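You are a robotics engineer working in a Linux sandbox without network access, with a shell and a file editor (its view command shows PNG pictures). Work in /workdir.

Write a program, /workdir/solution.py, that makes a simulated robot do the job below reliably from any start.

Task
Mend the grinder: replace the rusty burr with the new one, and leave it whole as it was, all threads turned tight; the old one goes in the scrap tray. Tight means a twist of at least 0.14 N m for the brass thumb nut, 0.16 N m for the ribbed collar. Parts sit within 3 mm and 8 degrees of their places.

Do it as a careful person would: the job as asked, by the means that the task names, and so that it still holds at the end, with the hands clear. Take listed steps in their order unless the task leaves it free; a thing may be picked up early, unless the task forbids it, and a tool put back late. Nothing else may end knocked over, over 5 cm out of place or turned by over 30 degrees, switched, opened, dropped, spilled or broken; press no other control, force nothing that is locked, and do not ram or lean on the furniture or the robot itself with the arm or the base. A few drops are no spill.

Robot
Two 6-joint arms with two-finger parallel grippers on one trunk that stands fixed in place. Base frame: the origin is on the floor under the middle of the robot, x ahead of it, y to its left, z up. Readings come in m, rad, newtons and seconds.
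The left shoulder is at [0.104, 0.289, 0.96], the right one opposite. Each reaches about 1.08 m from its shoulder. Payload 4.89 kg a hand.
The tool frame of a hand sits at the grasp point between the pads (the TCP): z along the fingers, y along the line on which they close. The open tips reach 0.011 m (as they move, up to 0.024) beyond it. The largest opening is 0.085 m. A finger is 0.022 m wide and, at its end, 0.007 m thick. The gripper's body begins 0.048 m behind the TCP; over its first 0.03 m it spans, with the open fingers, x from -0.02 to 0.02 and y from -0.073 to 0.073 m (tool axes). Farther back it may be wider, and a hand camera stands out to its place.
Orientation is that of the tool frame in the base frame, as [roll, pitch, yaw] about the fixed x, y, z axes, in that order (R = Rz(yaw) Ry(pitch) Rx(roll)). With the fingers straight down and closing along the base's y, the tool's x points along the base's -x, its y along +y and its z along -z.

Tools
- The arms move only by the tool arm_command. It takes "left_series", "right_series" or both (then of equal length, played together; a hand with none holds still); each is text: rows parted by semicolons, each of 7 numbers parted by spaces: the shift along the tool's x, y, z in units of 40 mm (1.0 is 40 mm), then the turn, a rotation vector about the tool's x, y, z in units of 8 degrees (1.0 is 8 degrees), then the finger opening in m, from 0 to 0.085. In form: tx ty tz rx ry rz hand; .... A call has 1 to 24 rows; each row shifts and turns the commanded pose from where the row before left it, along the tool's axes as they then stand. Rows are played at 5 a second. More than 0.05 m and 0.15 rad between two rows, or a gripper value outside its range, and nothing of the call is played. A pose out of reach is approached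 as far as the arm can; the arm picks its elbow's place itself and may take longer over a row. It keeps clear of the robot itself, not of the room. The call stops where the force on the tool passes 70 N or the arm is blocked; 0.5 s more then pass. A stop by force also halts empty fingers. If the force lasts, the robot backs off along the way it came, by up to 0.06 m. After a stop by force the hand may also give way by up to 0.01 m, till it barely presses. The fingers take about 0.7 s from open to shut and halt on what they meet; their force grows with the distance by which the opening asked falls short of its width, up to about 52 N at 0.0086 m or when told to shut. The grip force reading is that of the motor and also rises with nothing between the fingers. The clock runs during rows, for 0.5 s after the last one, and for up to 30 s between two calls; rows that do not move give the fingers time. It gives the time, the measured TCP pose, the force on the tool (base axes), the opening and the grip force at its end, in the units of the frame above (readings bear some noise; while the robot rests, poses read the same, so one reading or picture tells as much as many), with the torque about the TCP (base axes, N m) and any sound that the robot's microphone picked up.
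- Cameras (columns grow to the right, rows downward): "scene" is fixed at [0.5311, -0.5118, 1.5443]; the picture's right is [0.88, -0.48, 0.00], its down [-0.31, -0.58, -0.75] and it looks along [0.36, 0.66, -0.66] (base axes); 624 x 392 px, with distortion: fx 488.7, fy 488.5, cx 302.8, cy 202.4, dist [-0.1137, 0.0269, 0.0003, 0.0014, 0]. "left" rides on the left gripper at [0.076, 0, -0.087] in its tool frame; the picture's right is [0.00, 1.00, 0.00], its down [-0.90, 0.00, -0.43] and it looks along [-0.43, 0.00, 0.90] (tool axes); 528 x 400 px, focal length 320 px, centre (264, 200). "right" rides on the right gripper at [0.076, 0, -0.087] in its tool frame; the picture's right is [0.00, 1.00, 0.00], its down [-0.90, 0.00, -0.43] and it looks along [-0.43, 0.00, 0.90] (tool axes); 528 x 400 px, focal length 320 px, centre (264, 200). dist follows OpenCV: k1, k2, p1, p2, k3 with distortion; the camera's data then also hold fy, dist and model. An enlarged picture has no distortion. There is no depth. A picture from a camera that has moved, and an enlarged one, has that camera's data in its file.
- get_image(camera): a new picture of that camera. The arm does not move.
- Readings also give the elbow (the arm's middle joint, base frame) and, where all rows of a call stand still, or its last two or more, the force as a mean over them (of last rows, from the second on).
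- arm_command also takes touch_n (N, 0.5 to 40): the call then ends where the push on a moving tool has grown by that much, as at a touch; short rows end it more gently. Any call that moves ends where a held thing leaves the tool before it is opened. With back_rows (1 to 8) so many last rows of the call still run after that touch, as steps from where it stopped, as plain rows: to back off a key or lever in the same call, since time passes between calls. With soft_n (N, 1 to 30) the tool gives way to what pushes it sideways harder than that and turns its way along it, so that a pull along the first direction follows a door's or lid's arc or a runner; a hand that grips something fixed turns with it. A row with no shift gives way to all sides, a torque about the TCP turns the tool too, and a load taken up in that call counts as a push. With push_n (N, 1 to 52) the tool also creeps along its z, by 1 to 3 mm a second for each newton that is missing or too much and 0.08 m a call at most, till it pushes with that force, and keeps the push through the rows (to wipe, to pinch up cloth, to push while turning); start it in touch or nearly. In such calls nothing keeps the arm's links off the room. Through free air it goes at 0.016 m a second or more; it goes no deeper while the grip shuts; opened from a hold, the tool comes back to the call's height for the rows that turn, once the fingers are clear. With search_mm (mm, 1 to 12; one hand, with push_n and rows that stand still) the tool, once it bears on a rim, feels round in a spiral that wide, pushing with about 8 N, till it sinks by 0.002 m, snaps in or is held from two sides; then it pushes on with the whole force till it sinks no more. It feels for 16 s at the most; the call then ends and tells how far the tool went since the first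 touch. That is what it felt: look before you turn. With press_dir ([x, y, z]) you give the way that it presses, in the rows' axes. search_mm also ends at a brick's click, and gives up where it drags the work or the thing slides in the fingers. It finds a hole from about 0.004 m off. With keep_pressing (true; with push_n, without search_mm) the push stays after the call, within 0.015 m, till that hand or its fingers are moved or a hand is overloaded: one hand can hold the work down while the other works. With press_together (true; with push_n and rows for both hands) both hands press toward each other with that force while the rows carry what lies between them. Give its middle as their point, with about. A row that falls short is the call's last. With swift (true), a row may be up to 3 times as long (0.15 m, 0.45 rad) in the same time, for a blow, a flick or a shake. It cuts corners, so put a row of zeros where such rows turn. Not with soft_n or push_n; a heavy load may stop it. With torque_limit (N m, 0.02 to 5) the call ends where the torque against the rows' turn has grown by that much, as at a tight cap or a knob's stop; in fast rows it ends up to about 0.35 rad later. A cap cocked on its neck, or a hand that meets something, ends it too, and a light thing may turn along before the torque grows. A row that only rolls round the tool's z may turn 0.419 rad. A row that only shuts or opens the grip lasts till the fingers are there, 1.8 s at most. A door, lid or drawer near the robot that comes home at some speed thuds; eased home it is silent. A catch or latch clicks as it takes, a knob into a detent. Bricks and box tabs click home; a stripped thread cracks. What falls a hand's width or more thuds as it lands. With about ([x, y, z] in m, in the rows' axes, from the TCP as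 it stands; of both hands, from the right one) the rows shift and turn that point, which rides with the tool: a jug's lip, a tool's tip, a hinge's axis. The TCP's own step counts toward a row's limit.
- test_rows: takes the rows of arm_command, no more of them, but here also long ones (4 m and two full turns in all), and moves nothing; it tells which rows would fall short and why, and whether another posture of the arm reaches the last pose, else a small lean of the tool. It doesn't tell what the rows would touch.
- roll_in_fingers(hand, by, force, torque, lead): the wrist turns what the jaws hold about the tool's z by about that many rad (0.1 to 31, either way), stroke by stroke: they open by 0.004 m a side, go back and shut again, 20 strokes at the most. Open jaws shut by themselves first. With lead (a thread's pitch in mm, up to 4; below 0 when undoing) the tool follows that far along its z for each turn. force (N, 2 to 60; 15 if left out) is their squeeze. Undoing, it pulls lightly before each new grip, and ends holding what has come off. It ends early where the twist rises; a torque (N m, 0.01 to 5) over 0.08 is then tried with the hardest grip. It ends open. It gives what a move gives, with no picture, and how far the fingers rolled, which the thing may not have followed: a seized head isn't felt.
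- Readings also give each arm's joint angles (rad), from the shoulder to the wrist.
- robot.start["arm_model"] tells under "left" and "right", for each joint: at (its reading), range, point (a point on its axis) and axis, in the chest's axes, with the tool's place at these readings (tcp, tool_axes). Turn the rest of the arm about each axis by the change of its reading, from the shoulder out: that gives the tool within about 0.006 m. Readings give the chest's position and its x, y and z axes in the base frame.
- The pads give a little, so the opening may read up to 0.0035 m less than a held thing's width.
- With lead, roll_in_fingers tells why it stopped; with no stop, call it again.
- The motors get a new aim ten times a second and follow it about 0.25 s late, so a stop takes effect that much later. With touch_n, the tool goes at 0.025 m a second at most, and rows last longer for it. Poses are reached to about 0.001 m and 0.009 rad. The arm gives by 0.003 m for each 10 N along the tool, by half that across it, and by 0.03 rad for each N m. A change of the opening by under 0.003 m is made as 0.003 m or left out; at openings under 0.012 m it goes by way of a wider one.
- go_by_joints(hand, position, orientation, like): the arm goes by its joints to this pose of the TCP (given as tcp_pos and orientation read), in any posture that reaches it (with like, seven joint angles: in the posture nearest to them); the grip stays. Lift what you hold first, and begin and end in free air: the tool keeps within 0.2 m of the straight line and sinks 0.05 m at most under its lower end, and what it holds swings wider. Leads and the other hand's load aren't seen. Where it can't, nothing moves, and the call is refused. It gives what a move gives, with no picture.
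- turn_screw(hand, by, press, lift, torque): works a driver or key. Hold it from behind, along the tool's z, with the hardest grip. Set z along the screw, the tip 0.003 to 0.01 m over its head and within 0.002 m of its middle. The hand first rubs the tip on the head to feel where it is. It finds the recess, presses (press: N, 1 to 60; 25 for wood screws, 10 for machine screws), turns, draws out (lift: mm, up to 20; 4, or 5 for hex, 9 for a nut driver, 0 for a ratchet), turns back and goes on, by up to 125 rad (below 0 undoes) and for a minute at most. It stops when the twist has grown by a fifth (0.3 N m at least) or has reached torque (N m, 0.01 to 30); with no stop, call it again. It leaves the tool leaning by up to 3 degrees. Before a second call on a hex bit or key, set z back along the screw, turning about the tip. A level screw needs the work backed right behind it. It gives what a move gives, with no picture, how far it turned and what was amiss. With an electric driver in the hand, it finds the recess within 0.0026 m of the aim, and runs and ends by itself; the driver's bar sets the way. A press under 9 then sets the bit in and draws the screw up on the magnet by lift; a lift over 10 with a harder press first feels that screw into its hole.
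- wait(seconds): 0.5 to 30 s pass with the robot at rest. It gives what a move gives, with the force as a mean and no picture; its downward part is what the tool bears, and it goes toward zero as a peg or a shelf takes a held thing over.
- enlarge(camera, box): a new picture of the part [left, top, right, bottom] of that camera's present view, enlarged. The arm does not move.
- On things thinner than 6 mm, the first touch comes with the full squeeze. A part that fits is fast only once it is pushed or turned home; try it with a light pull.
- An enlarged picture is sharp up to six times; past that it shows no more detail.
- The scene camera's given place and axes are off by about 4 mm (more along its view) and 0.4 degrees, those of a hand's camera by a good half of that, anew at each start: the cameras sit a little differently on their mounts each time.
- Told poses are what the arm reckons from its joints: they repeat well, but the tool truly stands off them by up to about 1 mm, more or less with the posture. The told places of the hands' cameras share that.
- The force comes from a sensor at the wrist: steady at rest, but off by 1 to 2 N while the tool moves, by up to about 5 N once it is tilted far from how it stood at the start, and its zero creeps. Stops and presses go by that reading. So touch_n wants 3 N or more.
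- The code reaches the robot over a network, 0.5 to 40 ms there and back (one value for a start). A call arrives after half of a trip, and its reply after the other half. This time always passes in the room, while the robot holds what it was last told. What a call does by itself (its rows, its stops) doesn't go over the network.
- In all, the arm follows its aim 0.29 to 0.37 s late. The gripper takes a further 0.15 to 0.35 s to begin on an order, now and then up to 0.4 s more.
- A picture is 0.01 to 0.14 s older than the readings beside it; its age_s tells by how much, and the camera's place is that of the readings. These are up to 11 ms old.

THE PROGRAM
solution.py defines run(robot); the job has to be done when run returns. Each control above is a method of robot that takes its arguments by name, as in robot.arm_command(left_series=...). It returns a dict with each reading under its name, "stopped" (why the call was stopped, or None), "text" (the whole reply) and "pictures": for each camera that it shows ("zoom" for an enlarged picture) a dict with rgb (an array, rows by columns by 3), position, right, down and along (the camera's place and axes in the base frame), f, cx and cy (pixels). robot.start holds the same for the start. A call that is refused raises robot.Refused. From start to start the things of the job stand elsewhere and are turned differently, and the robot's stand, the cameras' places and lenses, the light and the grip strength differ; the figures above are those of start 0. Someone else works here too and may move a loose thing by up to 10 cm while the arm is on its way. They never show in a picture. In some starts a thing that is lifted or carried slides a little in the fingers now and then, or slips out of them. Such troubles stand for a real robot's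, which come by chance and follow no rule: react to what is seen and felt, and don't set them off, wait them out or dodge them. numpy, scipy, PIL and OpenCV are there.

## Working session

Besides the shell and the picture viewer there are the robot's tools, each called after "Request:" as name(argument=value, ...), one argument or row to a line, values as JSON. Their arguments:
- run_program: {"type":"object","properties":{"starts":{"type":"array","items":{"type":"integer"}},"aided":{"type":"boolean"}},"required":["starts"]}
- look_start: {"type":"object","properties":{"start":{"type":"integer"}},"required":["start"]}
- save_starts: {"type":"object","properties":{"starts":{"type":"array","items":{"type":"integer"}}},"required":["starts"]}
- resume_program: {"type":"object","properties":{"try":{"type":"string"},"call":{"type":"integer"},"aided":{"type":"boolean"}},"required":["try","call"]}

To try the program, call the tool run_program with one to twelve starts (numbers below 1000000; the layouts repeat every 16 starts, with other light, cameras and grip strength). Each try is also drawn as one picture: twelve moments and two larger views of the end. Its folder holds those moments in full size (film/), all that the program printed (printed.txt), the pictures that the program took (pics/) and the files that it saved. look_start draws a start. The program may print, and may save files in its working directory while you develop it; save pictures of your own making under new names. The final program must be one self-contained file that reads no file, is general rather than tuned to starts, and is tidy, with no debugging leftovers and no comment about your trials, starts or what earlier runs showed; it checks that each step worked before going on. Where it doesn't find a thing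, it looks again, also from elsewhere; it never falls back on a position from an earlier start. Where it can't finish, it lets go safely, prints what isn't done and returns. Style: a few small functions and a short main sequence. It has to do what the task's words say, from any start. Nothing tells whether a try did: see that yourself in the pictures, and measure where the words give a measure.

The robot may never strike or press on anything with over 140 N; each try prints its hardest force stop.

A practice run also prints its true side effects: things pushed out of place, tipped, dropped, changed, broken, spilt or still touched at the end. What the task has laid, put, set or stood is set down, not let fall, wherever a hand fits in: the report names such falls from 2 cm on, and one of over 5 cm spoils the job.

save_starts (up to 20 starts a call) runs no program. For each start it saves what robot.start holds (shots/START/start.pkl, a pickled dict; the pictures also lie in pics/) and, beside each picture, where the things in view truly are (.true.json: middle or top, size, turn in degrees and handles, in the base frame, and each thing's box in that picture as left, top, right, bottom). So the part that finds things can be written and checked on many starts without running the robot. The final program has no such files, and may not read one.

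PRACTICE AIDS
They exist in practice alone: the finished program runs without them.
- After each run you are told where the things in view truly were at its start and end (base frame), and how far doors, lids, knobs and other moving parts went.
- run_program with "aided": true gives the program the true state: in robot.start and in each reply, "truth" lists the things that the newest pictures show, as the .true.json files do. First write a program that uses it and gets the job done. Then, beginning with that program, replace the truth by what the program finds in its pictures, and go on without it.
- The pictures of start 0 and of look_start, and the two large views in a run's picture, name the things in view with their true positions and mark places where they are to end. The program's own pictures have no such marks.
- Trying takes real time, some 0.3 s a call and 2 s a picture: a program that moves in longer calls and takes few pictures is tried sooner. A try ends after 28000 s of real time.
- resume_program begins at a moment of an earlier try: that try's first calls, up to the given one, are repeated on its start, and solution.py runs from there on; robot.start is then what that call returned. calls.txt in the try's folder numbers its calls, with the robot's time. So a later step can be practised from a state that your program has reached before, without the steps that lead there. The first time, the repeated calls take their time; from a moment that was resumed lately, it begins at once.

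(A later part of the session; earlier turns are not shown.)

```bash
cd /workdir; sed -n 420,1000p dev/main.py
```

```text
        link = np.array([np.cos(lean), 0, np.sin(lean)])
        return norm((out, 0, z) - 0.0997 * link), lean, np.arctan2(link @ tool[:3, 1], -link @ tool[:3, 0])

    def reaches(self, pose):
        stretch, lean, _ = self.posture(pose)
        return stretch < 0.812 and lean > -0.6

    def eased(self, pose):
        """The pose, leaning outward as far as it takes to reach it."""
        bearing, pose = self.bearing(pose), pose.copy()
        lean = frame(turn=0.03 * np.array([np.sin(bearing), -np.cos(bearing), 0]))[:3, :3]
        while not self.reaches(pose) and slant(pose) < 0.9:
            pose[:3, :3] = lean @ pose[:3, :3]
        return pose

    def way(self, goal, step):
        """Poses from the present aim straight to goal, at most step apart, with the wrist kept in its range."""
        start, shift = self.aim, (goal - self.aim)[:3, 3]
        swing = np.cross(start[:3, 2], goal[:3, 2])
        swing /= np.sinc(np.arctan2(norm(swing), start[:3, 2] @ goal[:3, 2]) / np.pi)
        spin = self.posture(goal)[2] - self.posture(start)[2]
        spin += wrap(heading(inv(frame(turn=swing) @ start) @ goal) - spin)
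        count = int(max(norm(shift) / step, np.hypot(norm(swing), spin) / min(0.14, 4 * step))) + 1
        return [frame(start[:3, 3] + shift * share, swing * share) @ frame(-start[:3, 3]) @ start
                @ frame(turn=(0, 0, spin * share)) for share in np.linspace(0, 1, count + 1)]

    def play(self, goal, step, rest=0, **options):
        """Goes straight to goal and rests for so many rows; gives why it was stopped, if it was."""
        poses, self.aim = self.way(goal, step) + [goal] * rest, goal
        moves = [inv(before) @ after for before, after in zip(poses, poses[1:])]
        rows = [(*move[:3, 3] / 0.04, *Rotation.from_matrix(move[:3, :3]).as_rotvec(degrees=True) / 8, self.opening)
                for move in moves]
        for first in range(0, len(rows), 24):
            series = '; '.join(' '.join(f'{value:.6f}' for value in row) for row in rows[first:first + 24])
            stop = self.note(self.robot.arm_command(**{f'{self.side}_series': series}, **options))
            if stop:
                break
        if self.part and ('left the tool' in stop or self.read('opening') < self.part.width - 0.004):
            lost, self.part = self.part, None
            raise Mishap(f'the {lost.name} slipped out of the fingers')
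        return stop

    def move(self, goal, rest=0):
        stop = self.play(goal, 0.03 if self.part else 0.045, rest)
        if stop:
            raise Mishap(stop)

    def feel(self, goal, force=5):
        """Goes slowly to goal; tells whether it met something on the way."""
        return bool(self.play(goal, 0.005, touch_n=force))

    def press(self, force, **options):
        """Pushes straight down with this force."""
        self.play(self.aim, 0.01, 5, push_n=force, press_dir=list(-self.aim[2, :3]), **options)
        self.aim = self.pose

    def set_fingers(self, opening):
        self.opening = opening
        self.play(self.aim, 0.01)

    def roll(self, **how):
        stop = self.note(self.robot.roll_in_fingers(hand=self.side, **how), True)
        return stop, abs(self.reply.get('fingers rolled', 0))

    def travel(self, goal, level):
        """Goes to goal by a way on which the TCP crosses the bench no lower than level."""
        if self.aim[2, 3] < level - 0.002:
            self.move(self.eased(raised(self.aim, level - self.aim[2, 3])))
        if goal[2, 3] < level - 0.002:
            self.move(self.eased(raised(goal, level - goal[2, 3])))
        self.move(self.eased(goal), rest=2)

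    def look(self, pose=None, radius=None):
        """A picture; enlarged round pose, if one is given."""
        camera = self.pose @ self.mount
        if pose is None:
            return View(self.robot.get_image(camera=self.side)['pictures'][self.side], camera)
        whole = self.robot.start['pictures'][self.side]
        view, size = View(whole, camera), np.array(whole['rgb'].shape[1::-1]) / 2
        half = size * np.clip(radius * view.scale(pose) / size[1], 1 / 6, 0.9)
        middle = view.pixel(pose[:3, 3]).clip(half, 2 * size - half)
        box = [int(v) for v in (*(middle - half), *(middle + half))]
        return View(self.robot.enlarge(camera=self.side, box=box)['pictures']['zoom'], camera)

    def calibrate(self, view):
        """Finds how the camera sits on its mount, from a view of the wide open fingers."""
        seen = view.sweep(FINGERTIPS, self.pose, (0.005, 0.005, 0.006, 0, 0, 0))
        seen, share = view.fit(FINGERTIPS, seen, (0.005, 0.005, 0.005, 0, 0, 0.004))
        if share > 0.6:
            self.mount = inv(seen) @ view.camera
            view.camera = self.pose @ self.mount
        return share > 0.6


# ---------------------------------------------------------------- the job

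def hold_on(part, yaw, tilt):
    """The tool's pose in the frame of a part that it holds."""
    tool = downward(yaw, tilt)
    tips = tool[:3, 1] * part.aside - (0, 0, part.depth - 0.011 * np.sin(tilt))
    return frame(tips - fingertip(part.width) * tool[:3, 2]) @ tool


def vantage(pose, distance, yaw, tilt=0.18, ray=0.25):
    """The tool's pose from which its camera sees pose at this distance, past whatever it holds."""
    return frame(pose[:3, 3]) @ downward(yaw, tilt) @ frame(-CAMERA[:3, 3] - distance * np.array([-ray, 0, 1]))


class Job:
    """What is known of the bench, and the steps of the work."""

    def __init__(self, robot):
        *self.stack, self.new_burr = make_parts()
        self.robot, self.neck, self.parts = robot, self.stack[0], self.stack[1:] + [self.new_burr]
        self.hand = self.grinder = self.tray = self.room = None
        self.blocked = []       # poses that the tool could not get to in this step

    # ---- where things are

    def seat_of(self, part):
        return raised(self.grinder, part.seat)

    def housing(self):
        return self.grinder @ frame((0, -0.0055, 0))

    def top(self):
        """The height of the grinder as far as it is built."""
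        return TABLE + max(STUD_TOP, *(part.seat for part in self.stack))

    def rise(self, part, pose):
        """How far a part has to go up from pose to be clear of the grinder."""
        below = [other.seat for other in self.stack if other is not part]
        return max(0.01, TABLE + max(STUD_TOP, *below) + 0.008 + part.height - pose[2, 3])

    def is_on_axis(self, pose):
        return norm((pose - self.grinder)[:2, 3]) < 0.02 and pose[2, 3] > TABLE + BODY_TOP

    def clearance(self, points, but):
        """The least distance from these points to the grinder, the tray and the parts, but for one."""
        blocks = [(self.housing(), HOUSING / 2 - 0.007, 0.008, TABLE + BODY_TOP),
                  (self.grinder, (0, 0), 0.004, TABLE + STUD_TOP)]
        blocks += [(part.pose, (0, 0), part.radius, part.pose[2, 3])
                   for part in self.parts if part.pose is not None and part is not but and part is not self.hand.part]
        if self.tray is not None:
            blocks.append((self.tray, TRAY_SIZE / 2, 0, TABLE + 0.022))
        return min(np.maximum(norm(np.maximum(abs(apply(inv(pose), points)[:, :2]) - half, 0), axis=1) - radius,
                              points[:, 2] - top).min() for pose, half, radius, top in blocks)

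    def go(self, goal):
        """Takes the hand to goal, over the top of the grinder unless it is already near."""
        hand = self.hand
        below = 0.035 + (hand.part.height if hand.part else 0)
        near = norm((goal - hand.aim)[:2, 3]) < 0.06
        hand.travel(goal, min(goal[2, 3], hand.aim[2, 3]) if near else self.top() + 0.015 + below)

    def overlook(self, number):
        """A view of the bench round the grinder, from one of several places."""
        ahead, aside, yaw, tilt = OVERLOOKS[number]
        self.go(vantage(upright(self.grinder[:3, 3] + (ahead, aside, 0)), 0.5, yaw, tilt, 0.13 + tilt))
        return self.hand.look()

    def survey(self):
        view = self.overlook(0)
        self.room, tray = find_room(view, self.grinder[:3, 3]), find_tray(view, self.grinder[:3, 3])
        self.tray = self.tray if tray is None else tray
        self.grinder = find_heading(view, self.grinder)

    def could_be(self, part, place, view):
        """Whether a part may stand there: on the grinder if it is high up, else on the bench and in plain view."""
        if place[2] > TABLE + BODY_TOP:
            return part in self.stack or all(abs(apply(inv(self.housing()), place)[:2]) < HOUSING / 2)
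        sightline = np.linspace(place + (0, 0, 0.02), view.camera[:3, 3], 30)
        red, green, blue = sample(view.rgb, view.pixel(circle(part.radius + 0.015, (*place[:2], TABLE))))[:, 0].T
        return np.mean((green > 1.08 * red) | (green > 1.3 * blue)) > 0.3 and self.clearance(sightline, part) > 0

    def sightings(self, part):
        """Where the part seems to be, as the whole bench is searched from one place after another."""
        heights = [part.seat] if part in self.stack else [part.height]
        if part.pose is not None:
            yield part.pose
            heights += [height for height in (part.height, part.seat, BODY_TOP + part.height) if height not in heights]
        yaw = heading(self.grinder if part.pose is None else part.pose)
        for number, height in itertools.product(range(len(OVERLOOKS)), heights):
            view, centre = self.overlook(number), np.array([*self.grinder[:2, 3], TABLE + height])
            places = view.search(part.outline, centre, 0.45 if height < BODY_TOP else 0.16)
            guesses = [upright(place, yaw) for place in places if self.could_be(part, place, view)][:3]
            poses = [self.hand.look(guess, 2 * part.radius).shows(part, guess) for guess in guesses]
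            yield from (pose for pose in poses if pose is not None)

    def go_and_see(self, part, guess, turn):
        """Looks at guess from as near as is safe; gives the part's pose if it is there."""
        hand = self.hand
        near, ray = (0.17 + hand.part.height / 2, 0.25 - 2 * hand.part.radius) if hand.part else (0.18, 0.25)
        for distance, more in itertools.product((near, 0.26, 0.36), (0, 0.5, -0.5, 1, -1)):
            pose = hand.eased(vantage(guess, distance, hand.bearing(guess) + turn + more, ray=ray))
            sightline = np.linspace(apply(pose, CAMERA[:3, 3]), guess[:3, 3], 12)[:-2]
            if hand.reaches(pose) and min(self.clearance(apply(pose, hull(hand.opening)), part) - 0.015,
                                          self.clearance(sightline, part) - 0.005) > 0:
                break
        else:
            return None
        self.go(pose)
        return hand.look(guess, 1.2 * part.radius + 0.008).shows(part, guess)

    def locate(self, part):
        """Finds a part exactly, and so the grinder if the part sits on it."""
        looks = (self.go_and_see(part, guess, turn) for guess in self.sightings(part) for turn in (0, 0.4))
        pose = next((pose for pose in looks if pose is not None), None)
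        if pose is None:
            raise Mishap(f'the {part.name} is nowhere to be seen')
        part.pose = pose if slant(pose) > 0.07 else upright(pose[:3, 3], heading(pose))
        if not part.measured and abs(pose[2, 3] - TABLE - part.seat) < 0.005:
            part.seat, part.measured = pose[2, 3] - TABLE, True
        if self.is_seated(part):
            self.grinder = upright((*pose[:2, 3], TABLE), heading(self.grinder))
            self.stack = [other for other in self.stack if other is not part] + [part]
            for other in self.stack[:-1]:
                other.pose = self.seat_of(other)
        elif part in self.stack and not self.is_over_seat(part):
            self.stack.remove(part)

    def locate_neighbours(self, part):
        for other in self.parts:
            if other is not part and other not in self.stack and norm((other.pose - part.pose)[:2, 3]) < 0.2:
                self.locate(other)

    def is_seated(self, part):
        level = abs(part.pose[2, 3] - TABLE - part.seat) < 0.002 and slant(part.pose) < 0.07
        return level and (part in self.stack or self.is_on_axis(part.pose))

    def is_over_seat(self, part):
        x, y, z = (part.pose - self.seat_of(part))[:3, 3]
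        return np.hypot(x, y) < 0.004 and -0.002 < z < 0.012 and slant(part.pose) < 0.07

    def locate_tray(self):
        hand = self.hand
        for number in range(-1, len(OVERLOOKS)):
            if number < 0 and self.tray is not None:
                self.go(vantage(self.tray, 0.34, hand.bearing(self.tray)))
            tray = find_tray(hand.look() if number < 0 else self.overlook(number), self.grinder[:3, 3])
            if tray is not None:
                self.tray = tray
                return
        raise Mishap('the scrap tray is nowhere to be seen')

    # ---- planning

    def strain(self, part, pose, hold):
        """How awkward it is to hold the part at pose in this way; infinite where it cannot be done."""
        hand, tool, on_axis = self.hand, pose @ hold, self.is_on_axis(pose)
        turned = abs(hand.posture(tool)[2])
        if turned > 1.9 or not hand.reaches(raised(tool, self.rise(part, pose) if on_axis else 0.025)):
            return np.inf
        gap = 1.0 if on_axis else self.clearance(apply(tool, hull(part.width + 0.022)), part)
        return np.inf if gap < 0.001 else 0.1 * turned + slant(hold) + 30 * max(0.0, 0.012 - gap)

    def plan(self, part, goals):
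        """The easiest hold that serves to take the part and to put it at one of the goals."""
        options = []
        for tilt in [0] if part.pitch else np.arange(0, 0.6, 0.09):
            for yaw in np.arange(24) * np.pi / 12:
                hold = hold_on(part, yaw, tilt)
                strain = self.strain(part, part.pose, hold)
                if strain < np.inf:
                    strain += sum(0.3 * (norm(part.pose @ hold - tool) < 0.9) for tool in self.blocked)
                    options += [(strain + self.strain(part, goal, hold), hold) for goal in goals]
        strain, hold = min(options, key=lambda option: option[0], default=(np.inf, None))
        if strain == np.inf:
            raise Mishap(f'no hold on the {part.name} is within reach')
        return hold

    def free_spot(self, part, hold):
        """A place on the bench for a part held in this way: roomy, clear of the hand and near the grinder."""
        places, room = self.room
        for other in self.parts:
            if other is not part and other.pose is not None:
                room = np.minimum(room, norm((places - other.pose[:3, 3])[:, :2], axis=1) - other.radius - 0.01)
        costs = 0.15 * norm(places - self.grinder[:3, 3], axis=1) - np.minimum(room - part.radius, 0.045)
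        tips, best, least = np.outer((-1, 1), (0, part.width / 2 + 0.015, 0)), None, np.inf
        for index, turn in itertools.product(np.argsort(costs), (0, 0.6, -0.6, 1.2, -1.2)):
            if costs[index] < least and room[index] > part.radius + 0.008:
                spot = upright(places[index] + (0, 0, part.height), heading(part.pose) + turn)
                cost = costs[index] + 0.02 * self.strain(part, spot, hold)
                if cost < least and all(room[norm(places - tip, axis=1).argmin()] > 0 for tip in apply(spot @ hold, tips)):
                    cost += max(0.0, 0.035 - self.clearance(apply(spot @ hold, hull(part.width + 0.022)), part))
                    best, least = (spot, cost) if cost < least else (best, least)
        if best is None:
            raise Mishap(f'there is no room for the {part.name}')
        return best

    def seats(self, part):
        return [self.seat_of(part) @ upright((0, 0, 0), 2 * np.pi * k / part.ways) for k in range(part.ways)]

    # ---- handling

    def reach_for(self, part, hold):
        hand = self.hand
        hand.opening = part.width + 0.022
        self.go(hand.eased(raised(part.pose @ hold, 0.045)))
        if hand.feel(part.pose @ hold):
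            self.blocked.append(part.pose @ hold)
            raise Mishap(f'the fingers met something on their way to the {part.name}')

    def take(self, part, hold):
        """Grips the part, unscrews it if need be and lifts it clear."""
        hand, fitted = self.hand, self.is_on_axis(part.pose)
        self.reach_for(part, hold)
        if part.pitch and self.is_over_seat(part):
            self.unscrew(part)
        else:
            hold = hold @ frame((1, 0, 1) * (inv(part.pose @ hold) @ hand.pose)[:3, 3])
        hand.set_fingers(0)
        if abs(hand.read('opening') - part.width) > 0.003:
            raise Mishap(f'the fingers did not close on the {part.name}')
        hand.part, hand.hold, part.tight = part, hold, False
        self.stack = [other for other in self.stack if other is not part]
        if fitted:
            self.lift()

    def lift(self):
        """Draws the held part straight up, till it is clear of the grinder."""
        hand, part = self.hand, self.hand.part
        if hand.feel(hand.eased(raised(hand.aim, self.rise(part, hand.pose @ inv(hand.hold)))), 12):
            self.let_go()
            raise Mishap(f'the {part.name} is caught')

    def check_hold(self):
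        """Sees how far the part has slid down in the fingers."""
        hand, part = self.hand, self.hand.part
        hand.move(hand.aim, rest=1)
        pose = hand.pose @ inv(hand.hold)
        view = hand.look(pose, 1.2 * part.radius + 0.008)
        seen = view.sweep(part.outline, raised(pose, -0.004), (0.0006, 0.0006, 0.007, 0, 0, 0))
        seen, share = view.fit(part.outline, seen, (0.0005, 0.0005, 0.003, 0, 0, 0))
        if share > 0.3:
            hand.hold = raised(hand.hold, (pose - seen)[2, 3])

    def lower(self, goal, beyond):
        """Lowers the held part toward goal till it bears."""
        hand = self.hand
        foot = np.array([0, 0, -hand.part.height])
        x, y, _ = apply(hand.aim @ inv(hand.hold), foot) - apply(hand.pose @ inv(hand.hold), foot)
        if not hand.feel(frame((x, y, -beyond)) @ goal @ hand.hold, 4):
            raise Mishap(f'there is nothing under the {hand.part.name}')

    def gap(self, goal):
        """How far the held part is above goal."""
        return (self.hand.pose @ inv(self.hand.hold) - goal)[2, 3]

    def let_go(self):
        hand, part = self.hand, self.hand.part
        if part:
            hand.part, part.pose = None, hand.pose @ inv(hand.hold)
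        hand.set_fingers(min(WIDE_OPEN, (part.width if part else hand.read('opening')) + 0.022))
        hand.move(hand.eased(raised(hand.aim, 0.035)))

    def set_down(self, spot):
        hand = self.hand
        self.go(raised(spot, 0.025) @ hand.hold)
        self.check_hold()
        hand.move(raised(spot, 0.015) @ hand.hold, rest=1)
        self.lower(spot, 0.015)
        if self.gap(spot) > 0.005:
            raise Mishap(f'something is in the way of the {hand.part.name}')
        self.let_go()

    def insert(self, seat):
        """Lowers the held part onto its seat or the start of its thread, feeling round for the way in."""
        hand, part = self.hand, self.hand.part
        rise, start = self.rise(part, seat), raised(seat, part.travel)
        self.go(raised(seat, rise) @ hand.hold)
        self.check_hold()
        for turn in (0, 0.07, -0.07):
            hand.move(raised(seat, rise) @ upright((0, 0, 0), turn) @ hand.hold, rest=1)
            self.lower(start @ upright((0, 0, 0), turn), 0.006)
            for _ in range(3):
                if self.gap(start) > 0.002:
                    hand.press(8, search_mm=3)
            hand.press(3)
            if norm((hand.pose @ inv(hand.hold) - seat)[:2, 3]) > 0.0045:
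                break
            if self.gap(start) < 0.002:
                return
            self.lift()
        raise Mishap(f'the {part.name} does not go in')

    def unscrew(self, part):
        for _ in range(8):
            stop, _ = self.hand.roll(by=-31, force=60, lead=-1000 * part.pitch)
            if 'come off' in stop:
                return
            if stop or self.hand.pose[2, 3] - part.pose[2, 3] > 0.015 + fingertip(part.width) - part.depth:
                break
        raise Mishap(f'the {part.name} does not come off its thread')

    def screw_on(self, part):
        """Turns the part home, and then feels whether it bears the twist that it should."""
        hand, turned = self.hand, 0
        hand.part = None
        part.pose = self.seat_of(part)
        while turned < 2 * np.pi * part.travel / part.pitch + 8:
            stop, rolled = hand.roll(by=31, force=30, lead=1000 * part.pitch, torque=part.twist + 0.08)
            turned += rolled + 1
            if stop:
                break
        hand.opening = part.width + 0.011
        part.tight = self.bears(part.twist + 0.08)
        self.let_go()

    def bears(self, twist):
        """Turns on with the hardest grip, in small steps; tells whether the twist grew that far."""
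        hand = self.hand
        if hand.posture(hand.aim)[2] > 1.5:
            hand.move(hand.aim @ frame(turn=(0, 0, -1.5)))
        hand.note(self.robot.wait(seconds=3))
        free, times = hand.read('wrist_torque')[2], 0
        hand.set_fingers(0)
        for _ in range(15):
            hand.move(hand.aim @ frame(turn=(0, 0, 0.03)))
            times += int((hand.read('wrist_torque')[2] - free) / twist)
            if times >= 2:
                return True
        return False

    def recover(self):
        """After a mishap: puts down what the hand still holds and draws back."""
        hand = self.hand
        for _ in range(3):
            try:
                if not hand.part:
                    return self.let_go()
                if self.is_on_axis(hand.pose @ inv(hand.hold)):
                    self.lift()
                self.survey()
                return self.set_down(self.free_spot(hand.part, hand.hold))
            except Mishap as mishap:
                print(mishap)
        if hand.part:
            hand.feel(raised(hand.aim, TABLE - hand.aim[2, 3]))
        self.let_go()

    # ---- the steps

    def repeat(self, part, is_done, act):
        """Acts on a part till a look at it shows that the step is done."""
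        self.blocked = []
        for _ in range(TRIES):
            try:
                self.locate(part)
                if is_done():
                    return
                act()
            except Mishap as mishap:
                print(mishap)
                self.recover()
                if self.blocked:
                    self.locate_neighbours(part)
        self.locate(part)
        if not is_done():
            raise Mishap(f'giving up on the {part.name}')

    def begin(self):
        """Finds the grinder, chooses the hand, and finds the rest with that hand's camera."""
        pictures = (self.robot.get_image(camera='scene') if k else self.robot.start for k in range(3))
        found = (find_grinder(reply['pictures']['scene']) for reply in pictures)
        self.grinder = next((pose for pose in found if pose is not None), None)
        if self.grinder is None:
            raise Mishap('the grinder is nowhere to be seen')
        hands = [Hand(self.robot, side) for side in ('left', 'right')]
        self.hand, idle = sorted(hands, key=lambda hand: norm(self.grinder[:3, 3] - hand.shoulder))
        self.take_over(self.hand, idle)
        if self.stretch(idle) < self.stretch(self.hand):
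            self.take_over(idle, self.hand)

    def stretch(self, hand):
        """How near this hand comes to the end of its reach in the job."""
        spans = [norm((pose[:3, 3] - hand.shoulder)[:2]) for pose in (self.grinder, self.new_burr.pose, self.tray)]
        return max(spans[0] - 0.89, spans[1] - 1.0, spans[2] - 1.04, 0)

    def take_over(self, hand, idle):
        """Moves one hand out of the way and readies the other."""
        idle.travel(frame(idle.shoulder * (1, 1.2, 1) + (0.34, 0, 0.19)) @ downward(0, 0), 1.1)
        self.hand, hand.opening = hand, WIDE_OPEN
        if not any(hand.calibrate(self.overlook(number)) for number in range(len(OVERLOOKS))):
            raise Mishap('the camera does not show the fingers')
        self.locate(self.stack[-1])
        self.survey()
        self.locate(self.new_burr)
        if self.tray is None:
            self.locate_tray()

    def put_aside(self, part):
        def act():
            hold = self.plan(part, [part.pose])
            spot = self.free_spot(part, hold)
            self.take(part, hold)
            self.set_down(spot)

        self.survey()
        self.repeat(part, lambda: part.pose[2, 3] < TABLE + part.height + 0.008 and slant(part.pose) < 0.07, act)

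    def scrap(self, part):
        def spots():
            return [raised(self.tray, part.height) @ upright((0, 0, 0), k * np.pi / 4) for k in range(8)]

        def act():
            hold = self.plan(part, spots())
            self.take(part, hold)
            self.locate_tray()
            self.set_down(min(spots(), key=lambda spot: self.strain(part, spot, hold)))

        def is_done():
            return all(abs((inv(self.tray) @ part.pose)[:2, 3]) < TRAY_SIZE / 2 - 0.01)

        self.locate_tray()
        self.repeat(part, is_done, act)
        self.new_burr.seat, self.new_burr.measured = part.seat, True

    def mount(self, part):
        def act():
            if part.pitch and self.is_over_seat(part) and not part.tight:
                self.reach_for(part, self.plan(part, [part.pose]))
            else:
                hold = self.plan(part, self.seats(part))
                self.take(part, hold)
                self.locate(self.stack[-1])
                if part.key is not None:
                    self.grinder = find_heading(self.hand.look(), self.grinder)
                self.insert(min(self.seats(part), key=lambda seat: self.strain(part, seat, hold)))
            self.screw_on(part) if part.pitch else self.let_go()

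        self.repeat(part, lambda: self.is_seated(part) and (part.tight or not part.pitch), act)

    def stand_clear(self):
        if self.hand:
            if self.hand.part:
                self.recover()
            self.go(frame(self.hand.shoulder * (1, 0.8, 1) + (0.4, 0, 0.15)) @ downward(0, 0))


def run(robot):
    job = Job(robot)
    old_burr, *others = job.stack[1:]
    steps = [('find the things', job.begin, ())]
    steps += [(f'take off the {part.name}', job.put_aside, (part,)) for part in others[::-1]]
    steps += [('scrap the rusty burr', job.scrap, (old_burr,))]
    steps += [(f'fit the {part.name}', job.mount, (part,)) for part in [job.new_burr, *others]]
    steps += [('check the scrap tray', job.scrap, (old_burr,))]
    try:
        while steps:
            _, step, arguments = steps[0]
            step(*arguments)
            steps.pop(0)
        print('The grinder is mended.')
    except (Mishap, robot.Refused) as mishap:
        print(f'Stopped: {mishap}. Not done: ' + ', '.join(name for name, _, _ in steps))
    try:
        job.stand_clear()
    except (Mishap, robot.Refused) as mishap:
        print(f'The hand is not drawn back: {mishap}')
```

```bash
cd /workdir; cat dev/t18.py; cat dev/hook.py; cat dev/ov.py; grep -l "slipped out" runs/*/log.txt runs/*/printed.txt 2>/dev/null
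```

```text
import sys, glob, pickle, time; sys.path.insert(0, 'dev')
from main import *
from ov import load, draw
from PIL import Image
np.set_printoptions(precision=1, suppress=True)
N = {'thumb nut': 'brass thumb nut', 'collar': 'ribbed collar', 'hopper': 'bean hopper', 'lid': 'hopper lid'}
parts = {p.name: p for p in make_parts()}; ims = []
for name, ns in (('thumb nut', (84, 91, 102, 104)), ('new burr', (85, 92, 108, 110)), ('collar', (87, 94, 120, 122)), ('hopper', (88, 95, 126, 128))):
    for n in ns:
        view, rgb, v = load('032_start49', n); p = parts[name]; rgb = rgb.copy()
        t = [t for t in v['truth'] if t['name'] == N.get(name, name)]
        t0 = time.time(); pose, share = view.tumbled(p, v['at'][:3, 3] + (0.003, -0.002, 0.003))
        print(name, n, 'share %.2f tilt %.0f axis %.0f' % (share, np.degrees(np.arccos(pose[2, 2].clip(-1, 1))), np.degrees(np.arctan2(pose[1, 2], pose[0, 2]))), (apply(pose, p.middle) - v['at'][:3, 3]) * 1e3, '%.1fs' % (time.time() - t0))
        draw(rgb, view, p.silhouette(apply(inv(pose), view.camera[:3, 3])), pose); ims.append(cv2.resize(rgb, (396, 300), interpolation=cv2.INTER_AREA))
Image.fromarray(np.vstack([np.hstack(ims[k:k + 4]) for k in range(0, len(ims), 4)])).save('dev/o.png')


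# ======== development logging only ========
import pickle as _pk, sys as _sys, traceback as _tb, time as _tm
np.set_printoptions(precision=2, suppress=True, linewidth=200)
_run = run
_L = dict(n=0, t=0, truth={}, views=[], last=None, tq=[])
_NAME = {'rusty burr': 'rusty burr', 'thumb nut': 'brass thumb nut', 'ring burr': 'ring burr', 'collar': 'ribbed collar', 'hopper': 'bean hopper', 'lid': 'hopper lid', 'new burr': 'new burr', 'neck': 'coffee grinder'}
import builtins as _bi
_LOG = open('log.txt', 'w'); _OUT = []
def _say(*a): _bi.print(f"[{_L['n']} {_L['t']:.0f}s]", *a, file=_LOG, flush=True)
def print(*a):
    _say('!!', *a); _OUT.append(f"[{_L['n']}] " + ' '.join(map(str, a))[:70])
class _Robot:
    def __init__(s, r): s._r = r; s.start = r.start; s.Refused = r.Refused
    def __getattr__(s, k):
        f = getattr(s._r, k)
        def g(**kw):
            _L['n'] += 1
            r = f(**kw); _L['t'] = r.get('time', _L['t']); _L['last'] = r
            _L['tq'].append(r.get(_L.get('side', 'left') + '_wrist_torque', [0] * 3)[2])
            if 'out of reach' in r['text']: _say('  REACH', r['text'].split('out of reach')[1][:150])
            if r.get('pictures'):
                for t in r.get('truth') or []: _L['truth'][t['name']] = (t, _L['n'])
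            if k == 'roll_in_fingers': _say('  roll', kw['by'], 'rolled', r.get('fingers rolled'), 'z', r[kw['hand'] + '_tcp_pos'][2], 'F', r[kw['hand'] + '_contact_force'], (r['stopped'] or '')[:70])
            elif r['stopped'] and 'touch_n' not in kw: _say('  STOP', r['stopped'][:150])
            snd = [l for l in r['text'].split('\n') if 'sound' in l.lower() or 'heard' in l.lower()]
            if snd: _say('  SOUND', snd); 'thud' in snd[0] and _OUT.append(f"[{_L['n']}] thud")
            return r
        return g
def _truth(part):
    for k, (t, n) in _L['truth'].items():
        if n == _L['n'] and (k == _NAME[part.name] or (part.name == 'rusty burr' and ('old' in k or 'rust' in k)) or (part.name == 'ring burr' and ('outer' in k or 'ring' in k))): return t
def _wrap(cls, name, after=None, before=None):
    f = getattr(cls, name)
    def g(s, *a, **k):
        b = before(s, *a) if before else None
        r = f(s, *a, **k)
        if after: after(s, r, b, *a)
        return r
    setattr(cls, name, g)
def _look(s, v, b, *a):
    _L['views'].append(dict(n=_L['n'], camera=v.camera.copy(), tool=s.pose.copy(), f=v.focal, c=v.centre, at=a[0].copy() if a else None, held=s.part and s.part.name, hold=s.hold, by=_sys._getframe(2).f_code.co_name, truth=_L['last'].get('truth')))
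_wrap(Hand, 'look', _look)
_wrap(Hand, 'calibrate', lambda s, r, b, v: (_L.update(side=s.side), _say('calibrate', s.side, r, (s.mount - CAMERA)[:3, 3] * 1e3)))
def _fit(s, r, b, *a): _L['share'] = r[1]; _L['fit'] = r[0]
_wrap(View, 'fit', _fit)
def _shows(s, r, b, part, guess, *a):
    _L['views'][-1].setdefault('shows', []).append((part.name, guess.copy(), _L['fit'].copy(), _L['share'], r is not None))
    if r is not None: _L['fit'] = r
    if r is None:
        if _L['share'] > 0.4 or _L['views'][-1]['by'] == 'go_and_see': _say('    no', part.name, guess[:3, 3] * 1e3, 'share %.2f' % _L['share'])
    else:
        _L['raw'] = r.copy()
        if _L['views'][-1]['by'] != 'go_and_see': _say('    sighted', part.name, r[:3, 3] * 1e3, 'share %.2f' % _L['share'])
_wrap(View, 'shows', _shows)
def _located(s, r, b, part):
    t = _truth(part); p = _L['raw']; e = ''
    if t and part.name != 'neck': e = f"err {(p[:3, 3] - [*t['centre'][:2], t['foot_top_z'][1]]) * 1e3} yaw {np.degrees(heading(p)):.1f} true {t['yaw']} tilt {t['tilt']}"
    d = '' if b is None else (p - b)[:3, 3] * 1e3
    _say('located', part.name, p[:3, 3] * 1e3, 'sl %.1f share %.2f' % (np.degrees(slant(p)), _L['share']), 'vs expected', d, e, 'SEATED' if s.is_seated(part) else '', 'G %.1f' % np.degrees(heading(s.grinder)))
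_wrap(Job, 'locate', _located, lambda s, part: None if part.pose is None else part.pose.copy())
def _held(s, r, b):
    h = s.hand; d = inv(h.hold) - inv(b); raw = inv(h.pose) @ _L['fit']
    _say('  hold', h.part.name, 'in tool', inv(b)[:3, 3] * 1e3, 'changed', d[:3, 3] * 1e3, 'turn %.1f' % np.degrees(Rotation.from_matrix((b @ inv(h.hold))[:3, :3]).magnitude()), 'share %.2f' % _L['share'], 'op', h.read('opening'), 'ff', h.read('finger_force'))
_wrap(Job, 'check_hold', _held, lambda s: s.hand.hold.copy())
_wrap(Job, 'lower', lambda s, r, b, goal, *a: (_L.update(job=s, goal=goal), _say('  lower gap %.1f' % (s.gap(goal) * 1e3), 'F', s.hand.read('contact_force'))))
_wrap(Hand, 'press', lambda s, r, b, f: _say('  press', f, 'off', (s.pose @ inv(s.hold) - _L['goal'])[:3, 3] * 1e3, 'F', s.read('contact_force'), (s.reply['stopped'] or '')[30:100]))
_wrap(Job, 'bears', lambda s, r, b, *a: _say('  bears', r, _L['tq'][b:], 'z', s.hand.read('tcp_pos')[2]), lambda s, t: len(_L['tq']))
_wrap(Job, 'take', lambda s, r, b, part, hold: _say('  took', part.name, 'tilt %.0f' % np.degrees(slant(hold)), 'op', s.hand.read('opening'), 'ff', s.hand.read('finger_force')))
for _k in ('put_aside', 'scrap', 'mount'): _wrap(Job, _k, None, lambda s, part, k=_k: _say('=====', k, part.name))
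_wrap(Job, 'recover', None, lambda s: _say('RECOVER holding', s.hand.part and s.hand.part.name, s.hand.read('tcp_pos'), 'ff', s.hand.read('finger_force')))
def _over(s, r, b, number):
    f = _sys._getframe(2)
    if f.f_code.co_name == 'sightings' and number < 2:
        part = f.f_locals['part']; t = _truth(part)
        if part.pose is not None and f.f_locals['height'] == f.f_locals['heights'][0]: _say('    searching', part.name, t and (t['centre'], t['foot_top_z'], 'tilt', t['tilt'], 'yaw', t['yaw']))
_wrap(Job, 'overlook', _over)
def run(robot):
    t0 = _tm.process_time()
    try: _run(_Robot(robot))
    except Exception: _tb.print_exc(file=_LOG); _OUT.append(_tb.format_exc()[-400:])
    finally:
        _say('end; cpu %.0f' % (_tm.process_time() - t0)); _pk.dump(_L['views'], open('views.pkl', 'wb'))
        _bi.print(' | '.join(_OUT if len(_OUT) < 8 else _OUT[:5] + ['...'] + _OUT[-2:]))
"""overlay fits: python3 dev/ov.py out.png run:call ..."""
import sys, pickle, glob, numpy as np, cv2
sys.path.insert(0, 'dev')
from main import *
from PIL import Image
def load(run, n):
    run = glob.glob(f'runs/{run}')[0]
    vs = pickle.load(open(run + '/views.pkl', 'rb')); k = [v['n'] for v in vs].index(n); v = vs[k]
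    f = [x for x in sorted(glob.glob(f'{run}/pics/*.png'), key=lambda x: int(x.split('/')[-1].split('_')[0])) if '/000_' not in x and 'scene' not in x]
    f = f[len(f) - len(vs):][k:]
    rgb = np.array(Image.open(f[0]).convert('RGB'))
    return View(dict(rgb=rgb, f=v['f'], cx=v['c'][0], cy=v['c'][1]), v['camera']), rgb, v
def draw(rgb, view, outline, pose, col=(255, 0, 255)):
    for x, y in view.pixel(apply(pose, outline[:, 0])):
        cv2.circle(rgb, (int((x - .5) * 16), int((y - .5) * 16)), 14, col, -1, cv2.LINE_AA, 4)
if __name__ == '__main__':
    parts = {p.name: p for p in make_parts()}
    ims = []
    for a in sys.argv[2:]:
        run, n = a.split(':'); view, rgb, v = load(run, int(n)); rgb = rgb.copy()
        for name, guess, fit, share, ok in v.get('shows', [])[-1:]:
            draw(rgb, view, parts[name].outline, fit)
        ims.append(cv2.resize(rgb, (624, 472)))
    while len(ims) % 2: ims.append(0 * ims[0])
    Image.fromarray(np.vstack([np.hstack(ims[k:k + 2]) for k in range(0, len(ims), 2)])).save(sys.argv[1])
runs/026_start36/log.txt
runs/026_start42/log.txt
runs/026_start47/log.txt
runs/015_start1/printed.txt
runs/019_start19/printed.txt
runs/026_start36/printed.txt
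runs/026_start42/printed.txt
runs/026_start47/printed.txt
```

```bash
cd /workdir; cat dev/ed.py; cat dev/adopt.py; cat dev/exp_lay.py; ls runs | tail -50; ls runs/032_start49 runs/032_start49/pics | head -120
```

```text
import re, ast
class Ed:
    def __init__(e, path='dev/main.py'): e.path = path; e.s = open(path).read()
    def rep(e, a, b, n=1):
        assert e.s.count(a) == n, (a, e.s.count(a))
        e.s = e.s.replace(a, b)
    def span(e, name):
        node = ast.parse(e.s)
        for part in name.split('.'): node = next(n for n in node.body if getattr(n, 'name', None) == part)
        return node.lineno - 1 - len(node.decorator_list), node.end_lineno
    def get(e, name):
        a, b = e.span(name); return '\n'.join(e.s.split('\n')[a:b])
    def put(e, name, new):
        a, b = e.span(name); L = e.s.split('\n')
        e.s = '\n'.join(L[:a] + (new.strip('\n').split('\n') if new else []) + L[b + (0 if new else 1):])
    def after(e, name, new):
        e.put(name, e.get(name) + ('\n\n' if '.' in name else '\n\n\n') + new.strip('\n'))
    def save(e): ast.parse(e.s); open(e.path, 'w').write(e.s)

# ======== development: take up a resumed state from the truth ========
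def adopt(robot, side='left', stack=()):
    start = dict(robot.get_image(camera='right')); pics = dict(start['pictures'])
    start = dict(robot.get_image(camera='left')); start['pictures'] = {**pics, **start['pictures']}
    robot.start = {**robot.wait(seconds=0.5), 'pictures': start['pictures']}
    job = Job(robot); job.hand = hand = Hand(robot, side)
    truth = {t['name']: t for t in robot.get_image(camera='scene')['truth'] + start['truth']}
    g = truth['coffee grinder']
    job.grinder = upright((*g['centre'][:2], TABLE), np.radians(g['yaw'])) @ frame((0, 0.0055, 0))
    job.stack = [job.neck] + [p for p in job.parts if p.name in stack]
    for n in (2, 3, 0):
        view = job.overlook(n); truth.update({t['name']: t for t in _L['last']['truth']})
    hand.calibrate(view); job.survey()
    for p in job.stack: p.pose = job.seat_of(p)
    for p in job.parts:
        t = truth.get(_NAME[p.name])
        if p not in job.stack and t: p.pose = upright((*t['centre'][:2], t['foot_top_z'][0] + p.height), heading(job.grinder)); p.measured = True
    return job
def part_of(job, name): return next(p for p in job.parts if p.name == name)
def _run(robot):
    job = adopt(robot); hand = job.hand
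    for name, (x, y), yaw in (('thumb nut', (0.70, 0.05), -1.9), ('new burr', (0.77, 0.0), -2.2), ('ring burr', (0.78, 0.44), 1.9), ('collar', (0.70, 0.56), 1.4), ('hopper', (0.72, 0.28), 1.75)):
        part = part_of(job, name); job.locate(part)
        hold = job.plan(part, [part.pose]); job.take(part, hold)
        mid = inv(hand.hold) @ frame((0, 0, -part.height / 2))
        tool = downward(yaw, -1.15); tool[:3, 3] = (x, y, TABLE + 0.06 + part.radius) - tool[:3, :3] @ mid[:3, 3]
        job.go(raised(tool, 0.15)); hand.move(tool)
        hand.feel(raised(tool, -0.08), 4); job.let_go(); hand.move(raised(hand.aim, 0.15))
        job.go(frame(hand.aim[:3, 3]) @ downward(0, 0))
    hand.set_fingers(WIDE_OPEN)
    _say('LAID')
    for n in range(4):
        job.overlook(n); truth = {t['name']: t for t in _L['last']['truth']}
        for name in ('thumb nut', 'new burr', 'ring burr', 'collar', 'hopper'):
            t = truth.get(_NAME[name]); part = part_of(job, name)
            if t: part.pose = upright(t['centre']); n < 2 and hand.look(part.pose, 2 * part.radius + 0.01)
            if n == 0: print(name, t and (t['centre'], t['tilt']))
    for name in ('thumb nut', 'new burr', 'ring burr', 'collar', 'hopper'):
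        part = part_of(job, name)
        for turn in (0, 0.8):
            job.go(vantage(part.pose, 0.2, hand.bearing(part.pose) + turn)); hand.look(part.pose, 1.3 * part.radius + 0.012)
016_start4
017_start0
018_start1
018_start10
018_start11
018_start13
018_start14
018_start15
018_start2
018_start3
018_start5
018_start7
018_start8
018_start9
019_start16
019_start17
019_start18
019_start19
019_start21
019_start22
019_start23
019_start24
019_start25
019_start26
019_start27
019_start30
020_start22
021_start22
022_start17
023_start17
024_start17
025_start17
026_start18
026_start25
026_start34
026_start35
026_start36
026_start40
026_start41
026_start42
026_start44
026_start45
026_start47
026_start49
027_start49
028_start49
029_start49
030_start49
031_start49
032_start49
runs/032_start49:
calls.txt
film
film.png
log.txt
pics
printed.txt
solution.py
views.pkl

runs/032_start49/pics:
172_zoom.json
172_zoom.png
173_right.json
173_right.png
174_left.json
174_left.png
176_scene.json
176_scene.png
179_left.json
179_left.png
181_left.json
181_left.png
183_left.json
183_left.png
185_left.json
185_left.png
188_zoom.json
188_zoom.png
202_zoom.json
202_zoom.png
217_zoom.json
217_zoom.png
231_zoom.json
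231_zoom.png
246_zoom.json
246_zoom.png
260_left.json
260_left.png
261_zoom.json
261_zoom.png
262_zoom.json
262_zoom.png
263_zoom.json
263_zoom.png
264_zoom.json
264_zoom.png
265_zoom.json
265_zoom.png
267_left.json
267_left.png
268_zoom.json
268_zoom.png
269_zoom.json
269_zoom.png
270_zoom.json
270_zoom.png
271_zoom.json
271_zoom.png
272_zoom.json
272_zoom.png
274_left.json
274_left.png
276_left.json
276_left.png
279_zoom.json
279_zoom.png
281_zoom.json
281_zoom.png
285_zoom.json
285_zoom.png
287_zoom.json
287_zoom.png
292_zoom.json
292_zoom.png
294_zoom.json
294_zoom.png
298_zoom.json
298_zoom.png
300_zoom.json
300_zoom.png
304_zoom.json
304_zoom.png
306_zoom.json
306_zoom.png
```

```bash
cd /workdir; for r in 026_start36 026_start42 026_start47; do echo == $r; grep -B4 -A12 "slipped out" runs/$r/log.txt | cut -c1-220; done; for r in 015_start1 019_start19; do echo == $r; grep -B4 -A6 "slipped out" runs/$r/printed.txt | cut -c1-220; done
```

```text
== 026_start36
[125 478s] ===== scrap rusty burr
[130 485s] located rusty burr [880.36  74.66 864.8 ] sl 0.1 share 0.92 vs expected [ 0.03 -0.04 -0.2 ] err [-0.64 -0.34 -0.2 ] yaw 162.7 true -107.0 tilt 0 SEATED G -107.2
[134 493s]   took rusty burr tilt 15 op 0.0178 ff 40.8
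[135 494s]   STOP stopped in row 1 (left hand): the held thing left the tool; the commanded pose is now the measured one
[135 494s] !! the rusty burr slipped out of the fingers
[135 494s] RECOVER holding None [0.8765, 0.0792, 0.9574] ff 29.1
[139 498s] located rusty burr [880.15  74.87 864.51] sl 0.0 share 0.93 vs expected [-0.22  0.21 -0.3 ] err [-0.85 -0.13 -0.49] yaw 162.6 true -107.0 tilt 0 SEATED G -107.2
[143 506s]   took rusty burr tilt 15 op 0.0178 ff 40.8
[149 514s]   hold rusty burr in tool [-2.72 -0.   14.76] changed [0.18 0.   0.64] turn 0.0 share 0.73 op 0.0178 ff 40.7
[151 516s]   lower gap -1.1 F [-0.2, 0.6, 0.8]
[155 520s] located rusty burr [ 840.23 -176.25  773.25] sl 0.2 share 0.97 vs expected [0.27 0.16 0.31] err [-0.77 -0.25 -0.75] yaw 158.3 true -112.0 tilt 0  G -107.2
[155 520s] ===== mount new burr
[159 524s] located new burr [720.36 -54.93 769.95] sl 0.2 share 1.00 vs expected [ 0.31 -0.03 -0.14] err [-0.64  0.07 -0.05] yaw 136.7 true -44.0 tilt 0  G -107.2
[162 530s]   took new burr tilt 0 op 0.0166 ff 40.6
[166 536s] located neck [880.63  74.36 848.54] sl 0.2 share 0.85 vs expected [ 0.48 -0.51 -0.26]  SEATED G -107.2
[170 538s]   hold new burr in tool [-0.58 -0.   10.55] changed [0.   0.   0.83] turn 0.0 share 0.75 op 0.0166 ff 40.3
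[172 543s]   lower gap -0.6 F [0.3, -0.6, 0.6]
== 026_start42
[121 477s]   lower gap 0.1 F [0.5, -0.2, 0.3]
[125 481s] located thumb nut [609.07 356.06 755.16] sl 0.1 share 0.98 vs expected [-0.59  0.27  1.08] err [0.07 0.06 1.16] yaw -37.5 true -53.0 tilt 0  G -38.2
[125 481s] ===== scrap rusty burr
[130 488s] located rusty burr [709.95  76.17 866.42] sl 0.6 share 0.82 vs expected [ 0.25 -0.33  1.42] err [-0.05  0.17  1.42] yaw 141.8 true -38.0 tilt 0 SEATED G -38.2
[134 495s] !! the rusty burr slipped out of the fingers
[134 495s] RECOVER holding None [0.7021, 0.0777, 0.9068] ff 35.1
[138 499s] located rusty burr [709.73  76.63 866.69] sl 0.2 share 0.81 vs expected [-0.22  0.46  0.27] err [-0.27 -0.37  1.69] yaw 142.3 true -38.0 tilt 0 SEATED G -38.2
[142 507s]   took rusty burr tilt 15 op 0.0176 ff 47.2
[148 514s]   hold rusty burr in tool [-2.32 -0.   14.97] changed [0.27 0.   0.96] turn 0.0 share 0.70 op 0.0176 ff 46.2
[150 517s]   lower gap 1.2 F [1.2, 0.3, 1.7]
[154 521s] located rusty burr [ 842.71 -149.57  775.24] sl 0.2 share 0.98 vs expected [ 0.37 -0.1   0.01] err [ 0.71 -0.57  1.24] yaw 134.7 true -45.0 tilt 0  G -38.2
[154 521s] ===== mount new burr
[158 525s] located new burr [887.25 -45.51 771.58] sl 0.3 share 1.00 vs expected [ 0.17  0.04 -0.18] err [ 0.25 -0.51  1.58] yaw 116.3 true -64.0 tilt 0  G -38.2
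[161 531s]   took new burr tilt 10 op 0.0176 ff 47.0
[165 536s] located neck [710.03  76.35 850.55] sl 0.1 share 0.87 vs expected [ 0.3  -0.28  1.75]  SEATED G -38.2
[169 539s]   hold new burr in tool [-2.62  0.   13.31] changed [0.18 0.   0.96] turn 0.0 share 0.60 op 0.0172 ff 47.4
[171 542s]   lower gap 24.2 F [1.7, 0.1, -2.6]
== 026_start47
[195 738s] ===== mount ring burr
[198 741s] located ring burr [733.44  20.49 765.21] sl 0.0 share 0.97 vs expected [ 0.37  0.01 -0.15] err [0.44 0.49 0.21] yaw -158.5 true -158.0 tilt 0  G -157.6
[201 747s]   took ring burr tilt 0 op 0.0408 ff 50.2
[202 749s]   STOP stopped in row 5 (left hand): the held thing left the tool; the commanded pose is now the measured one
[202 749s] !! the ring burr slipped out of the fingers
[202 749s] RECOVER holding None [0.7333, 0.0205, 0.9198] ff 2.0
[206 753s]     no ring burr [733.44  20.49 765.21] share 0.87
[208 754s]     no ring burr [733.44  20.49 765.21] share 0.80
[211 758s]     searching ring burr ([0.762, 0.015, 0.752], [0.74, 0.765], 'tilt', 0, 'yaw', -157.0)
[212 758s]     sighted ring burr [762.04  15.49 765.17] share 0.99
[217 763s] located ring burr [762.58  15.48 765.18] sl 0.1 share 0.96 vs expected [29.14 -5.01 -0.03] err [0.58 0.48 0.18] yaw -158.1 true -157.0 tilt 0  G -157.6
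[220 770s]   took ring burr tilt 0 op 0.0395 ff 50.8
[223 774s] located thumb nut [853.4  149.72 879.63] sl 0.7 share 0.86 vs expected [-0.01 -0.16  0.23] err [-0.6  -0.28  0.63] yaw -157.6 true -179.0 tilt 0 SEATED G -157.6
[227 777s]   hold ring burr in tool [ 0.17 -0.   13.02] changed [0.   0.   0.11] turn 0.0 share 0.89 op 0.0395 ff 50.3
[229 781s]   lower gap 0.1 F [0.0, -0.9, 1.6]
[230 783s]   press 3 off [ 0.32 -0.92  0.11] F [0.1, -1.2, 1.3] 
[234 787s] located ring burr [853.42 149.13 860.48] sl 0.4 share 0.76 vs expected [-0.31  0.33  0.22] err [-0.58  0.13  0.48] yaw -157.0 true -157.0 tilt 0 SEATED G -157.6
== 015_start1
[118 458s]   roll -31 rolled -12.566 z 0.903 F [-0.4, -0.1, -0.3] it has come off its thread and is still held
[120 460s]   took thumb nut tilt 0 op 0.0208 ff 41.1
[123 468s]   STOP stopped in row 3 (left hand): the held thing left the tool; the commanded pose is now the measured one
[123 468s]   SOUND ['heard: thud']
the thumb nut slipped out of the fingers
[123 468s] RECOVER holding None [0.6731, 0.3708, 0.8573] ff 33.0
[128 473s]     no thumb nut [853.27 271.27 880.41] share 0.32
[128 473s]     no thumb nut [846.67 274.57 880.41] share 0.48
[128 473s]     no thumb nut [851.77 269.47 880.41] share 0.28
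[131 476s] sought thumb nut [683.42 382.94 756.28] share 1.00
[134 480s]     no thumb nut [683.42 382.94 756.28] share 0.16
== 019_start19
[171 538s] ===== mount thumb nut
[174 541s] located thumb nut [870.22 102.98 753.53] sl 0.5 share 0.98 vs expected [-0.13  0.1  -0.04] err [-0.78 -0.02 -0.47] yaw -115.2 true -102.0 tilt 0  G -115.6
[177 546s]   took thumb nut tilt 0 op 0.0209 ff 44.6
[178 548s]   STOP stopped in row 6 (left hand): the held thing left the tool; the commanded pose is now the measured one
the thumb nut slipped out of the fingers
[178 548s] RECOVER holding None [0.8693, 0.103, 0.9264] ff 36.5
[182 552s]     no thumb nut [870.22 102.98 753.53] share 0.01
[184 553s]     no thumb nut [870.22 102.98 753.53] share 0.04
[187 558s]     searching thumb nut None
[202 564s]     searching thumb nut ([0.84, 0.055, 0.747], [0.74, 0.754], 'tilt', 180, 'yaw', 41.0)
[203 564s]     sighted thumb nut [836.85  53.34 754.2 ] share 0.73
```

```bash
cd /workdir; python3 dev/t18.py
```

```text
thumb nut 84 share 0.36 tilt 164 axis -155 [ 2.4 -0.9 -5.8] 1.5s
thumb nut 91 share 0.00 tilt 0 axis 0 [-19.7 -24.7   3. ] 1.5s
thumb nut 102 share 0.70 tilt 87 axis -111 [-5.4  2.   1. ] 1.5s
thumb nut 104 share 0.64 tilt 82 axis 82 [-2.5  3.9 -5.6] 1.5s
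new burr 85 share 0.41 tilt 89 axis -133 [-2.  -0.2  0.5] 1.5s
new burr 92 share 0.00 tilt 0 axis 0 [-33.3 -38.3   3. ] 1.4s
new burr 108 share 0.63 tilt 95 axis -128 [ 0.2 -0.5 -0.2] 1.4s
new burr 110 share 0.60 tilt 105 axis -126 [1.  0.5 0.1] 1.4s
collar 87 share 0.31 tilt 95 axis 66 [ 0.4 -1.2  2.5] 1.5s
collar 94 share 0.00 tilt 0 axis 0 [-58.6 -63.6   3. ] 1.5s
collar 120 share 0.64 tilt 178 axis 15 [-0.3  0.8  3.6] 1.5s
collar 122 share 0.45 tilt 155 axis 50 [5.  5.7 3. ] 1.2s
hopper 88 share 0.30 tilt 17 axis -119 [-8.4  7.1  2.7] 1.1s
hopper 95 share 0.00 tilt 0 axis 0 [ -95.1 -100.1    3. ] 1.5s
hopper 126 share 0.41 tilt 15 axis 102 [-10.7   4.2   3.3] 1.5s
hopper 128 share 0.34 tilt 60 axis -152 [9.5 6.4 4.1] 1.5s
```

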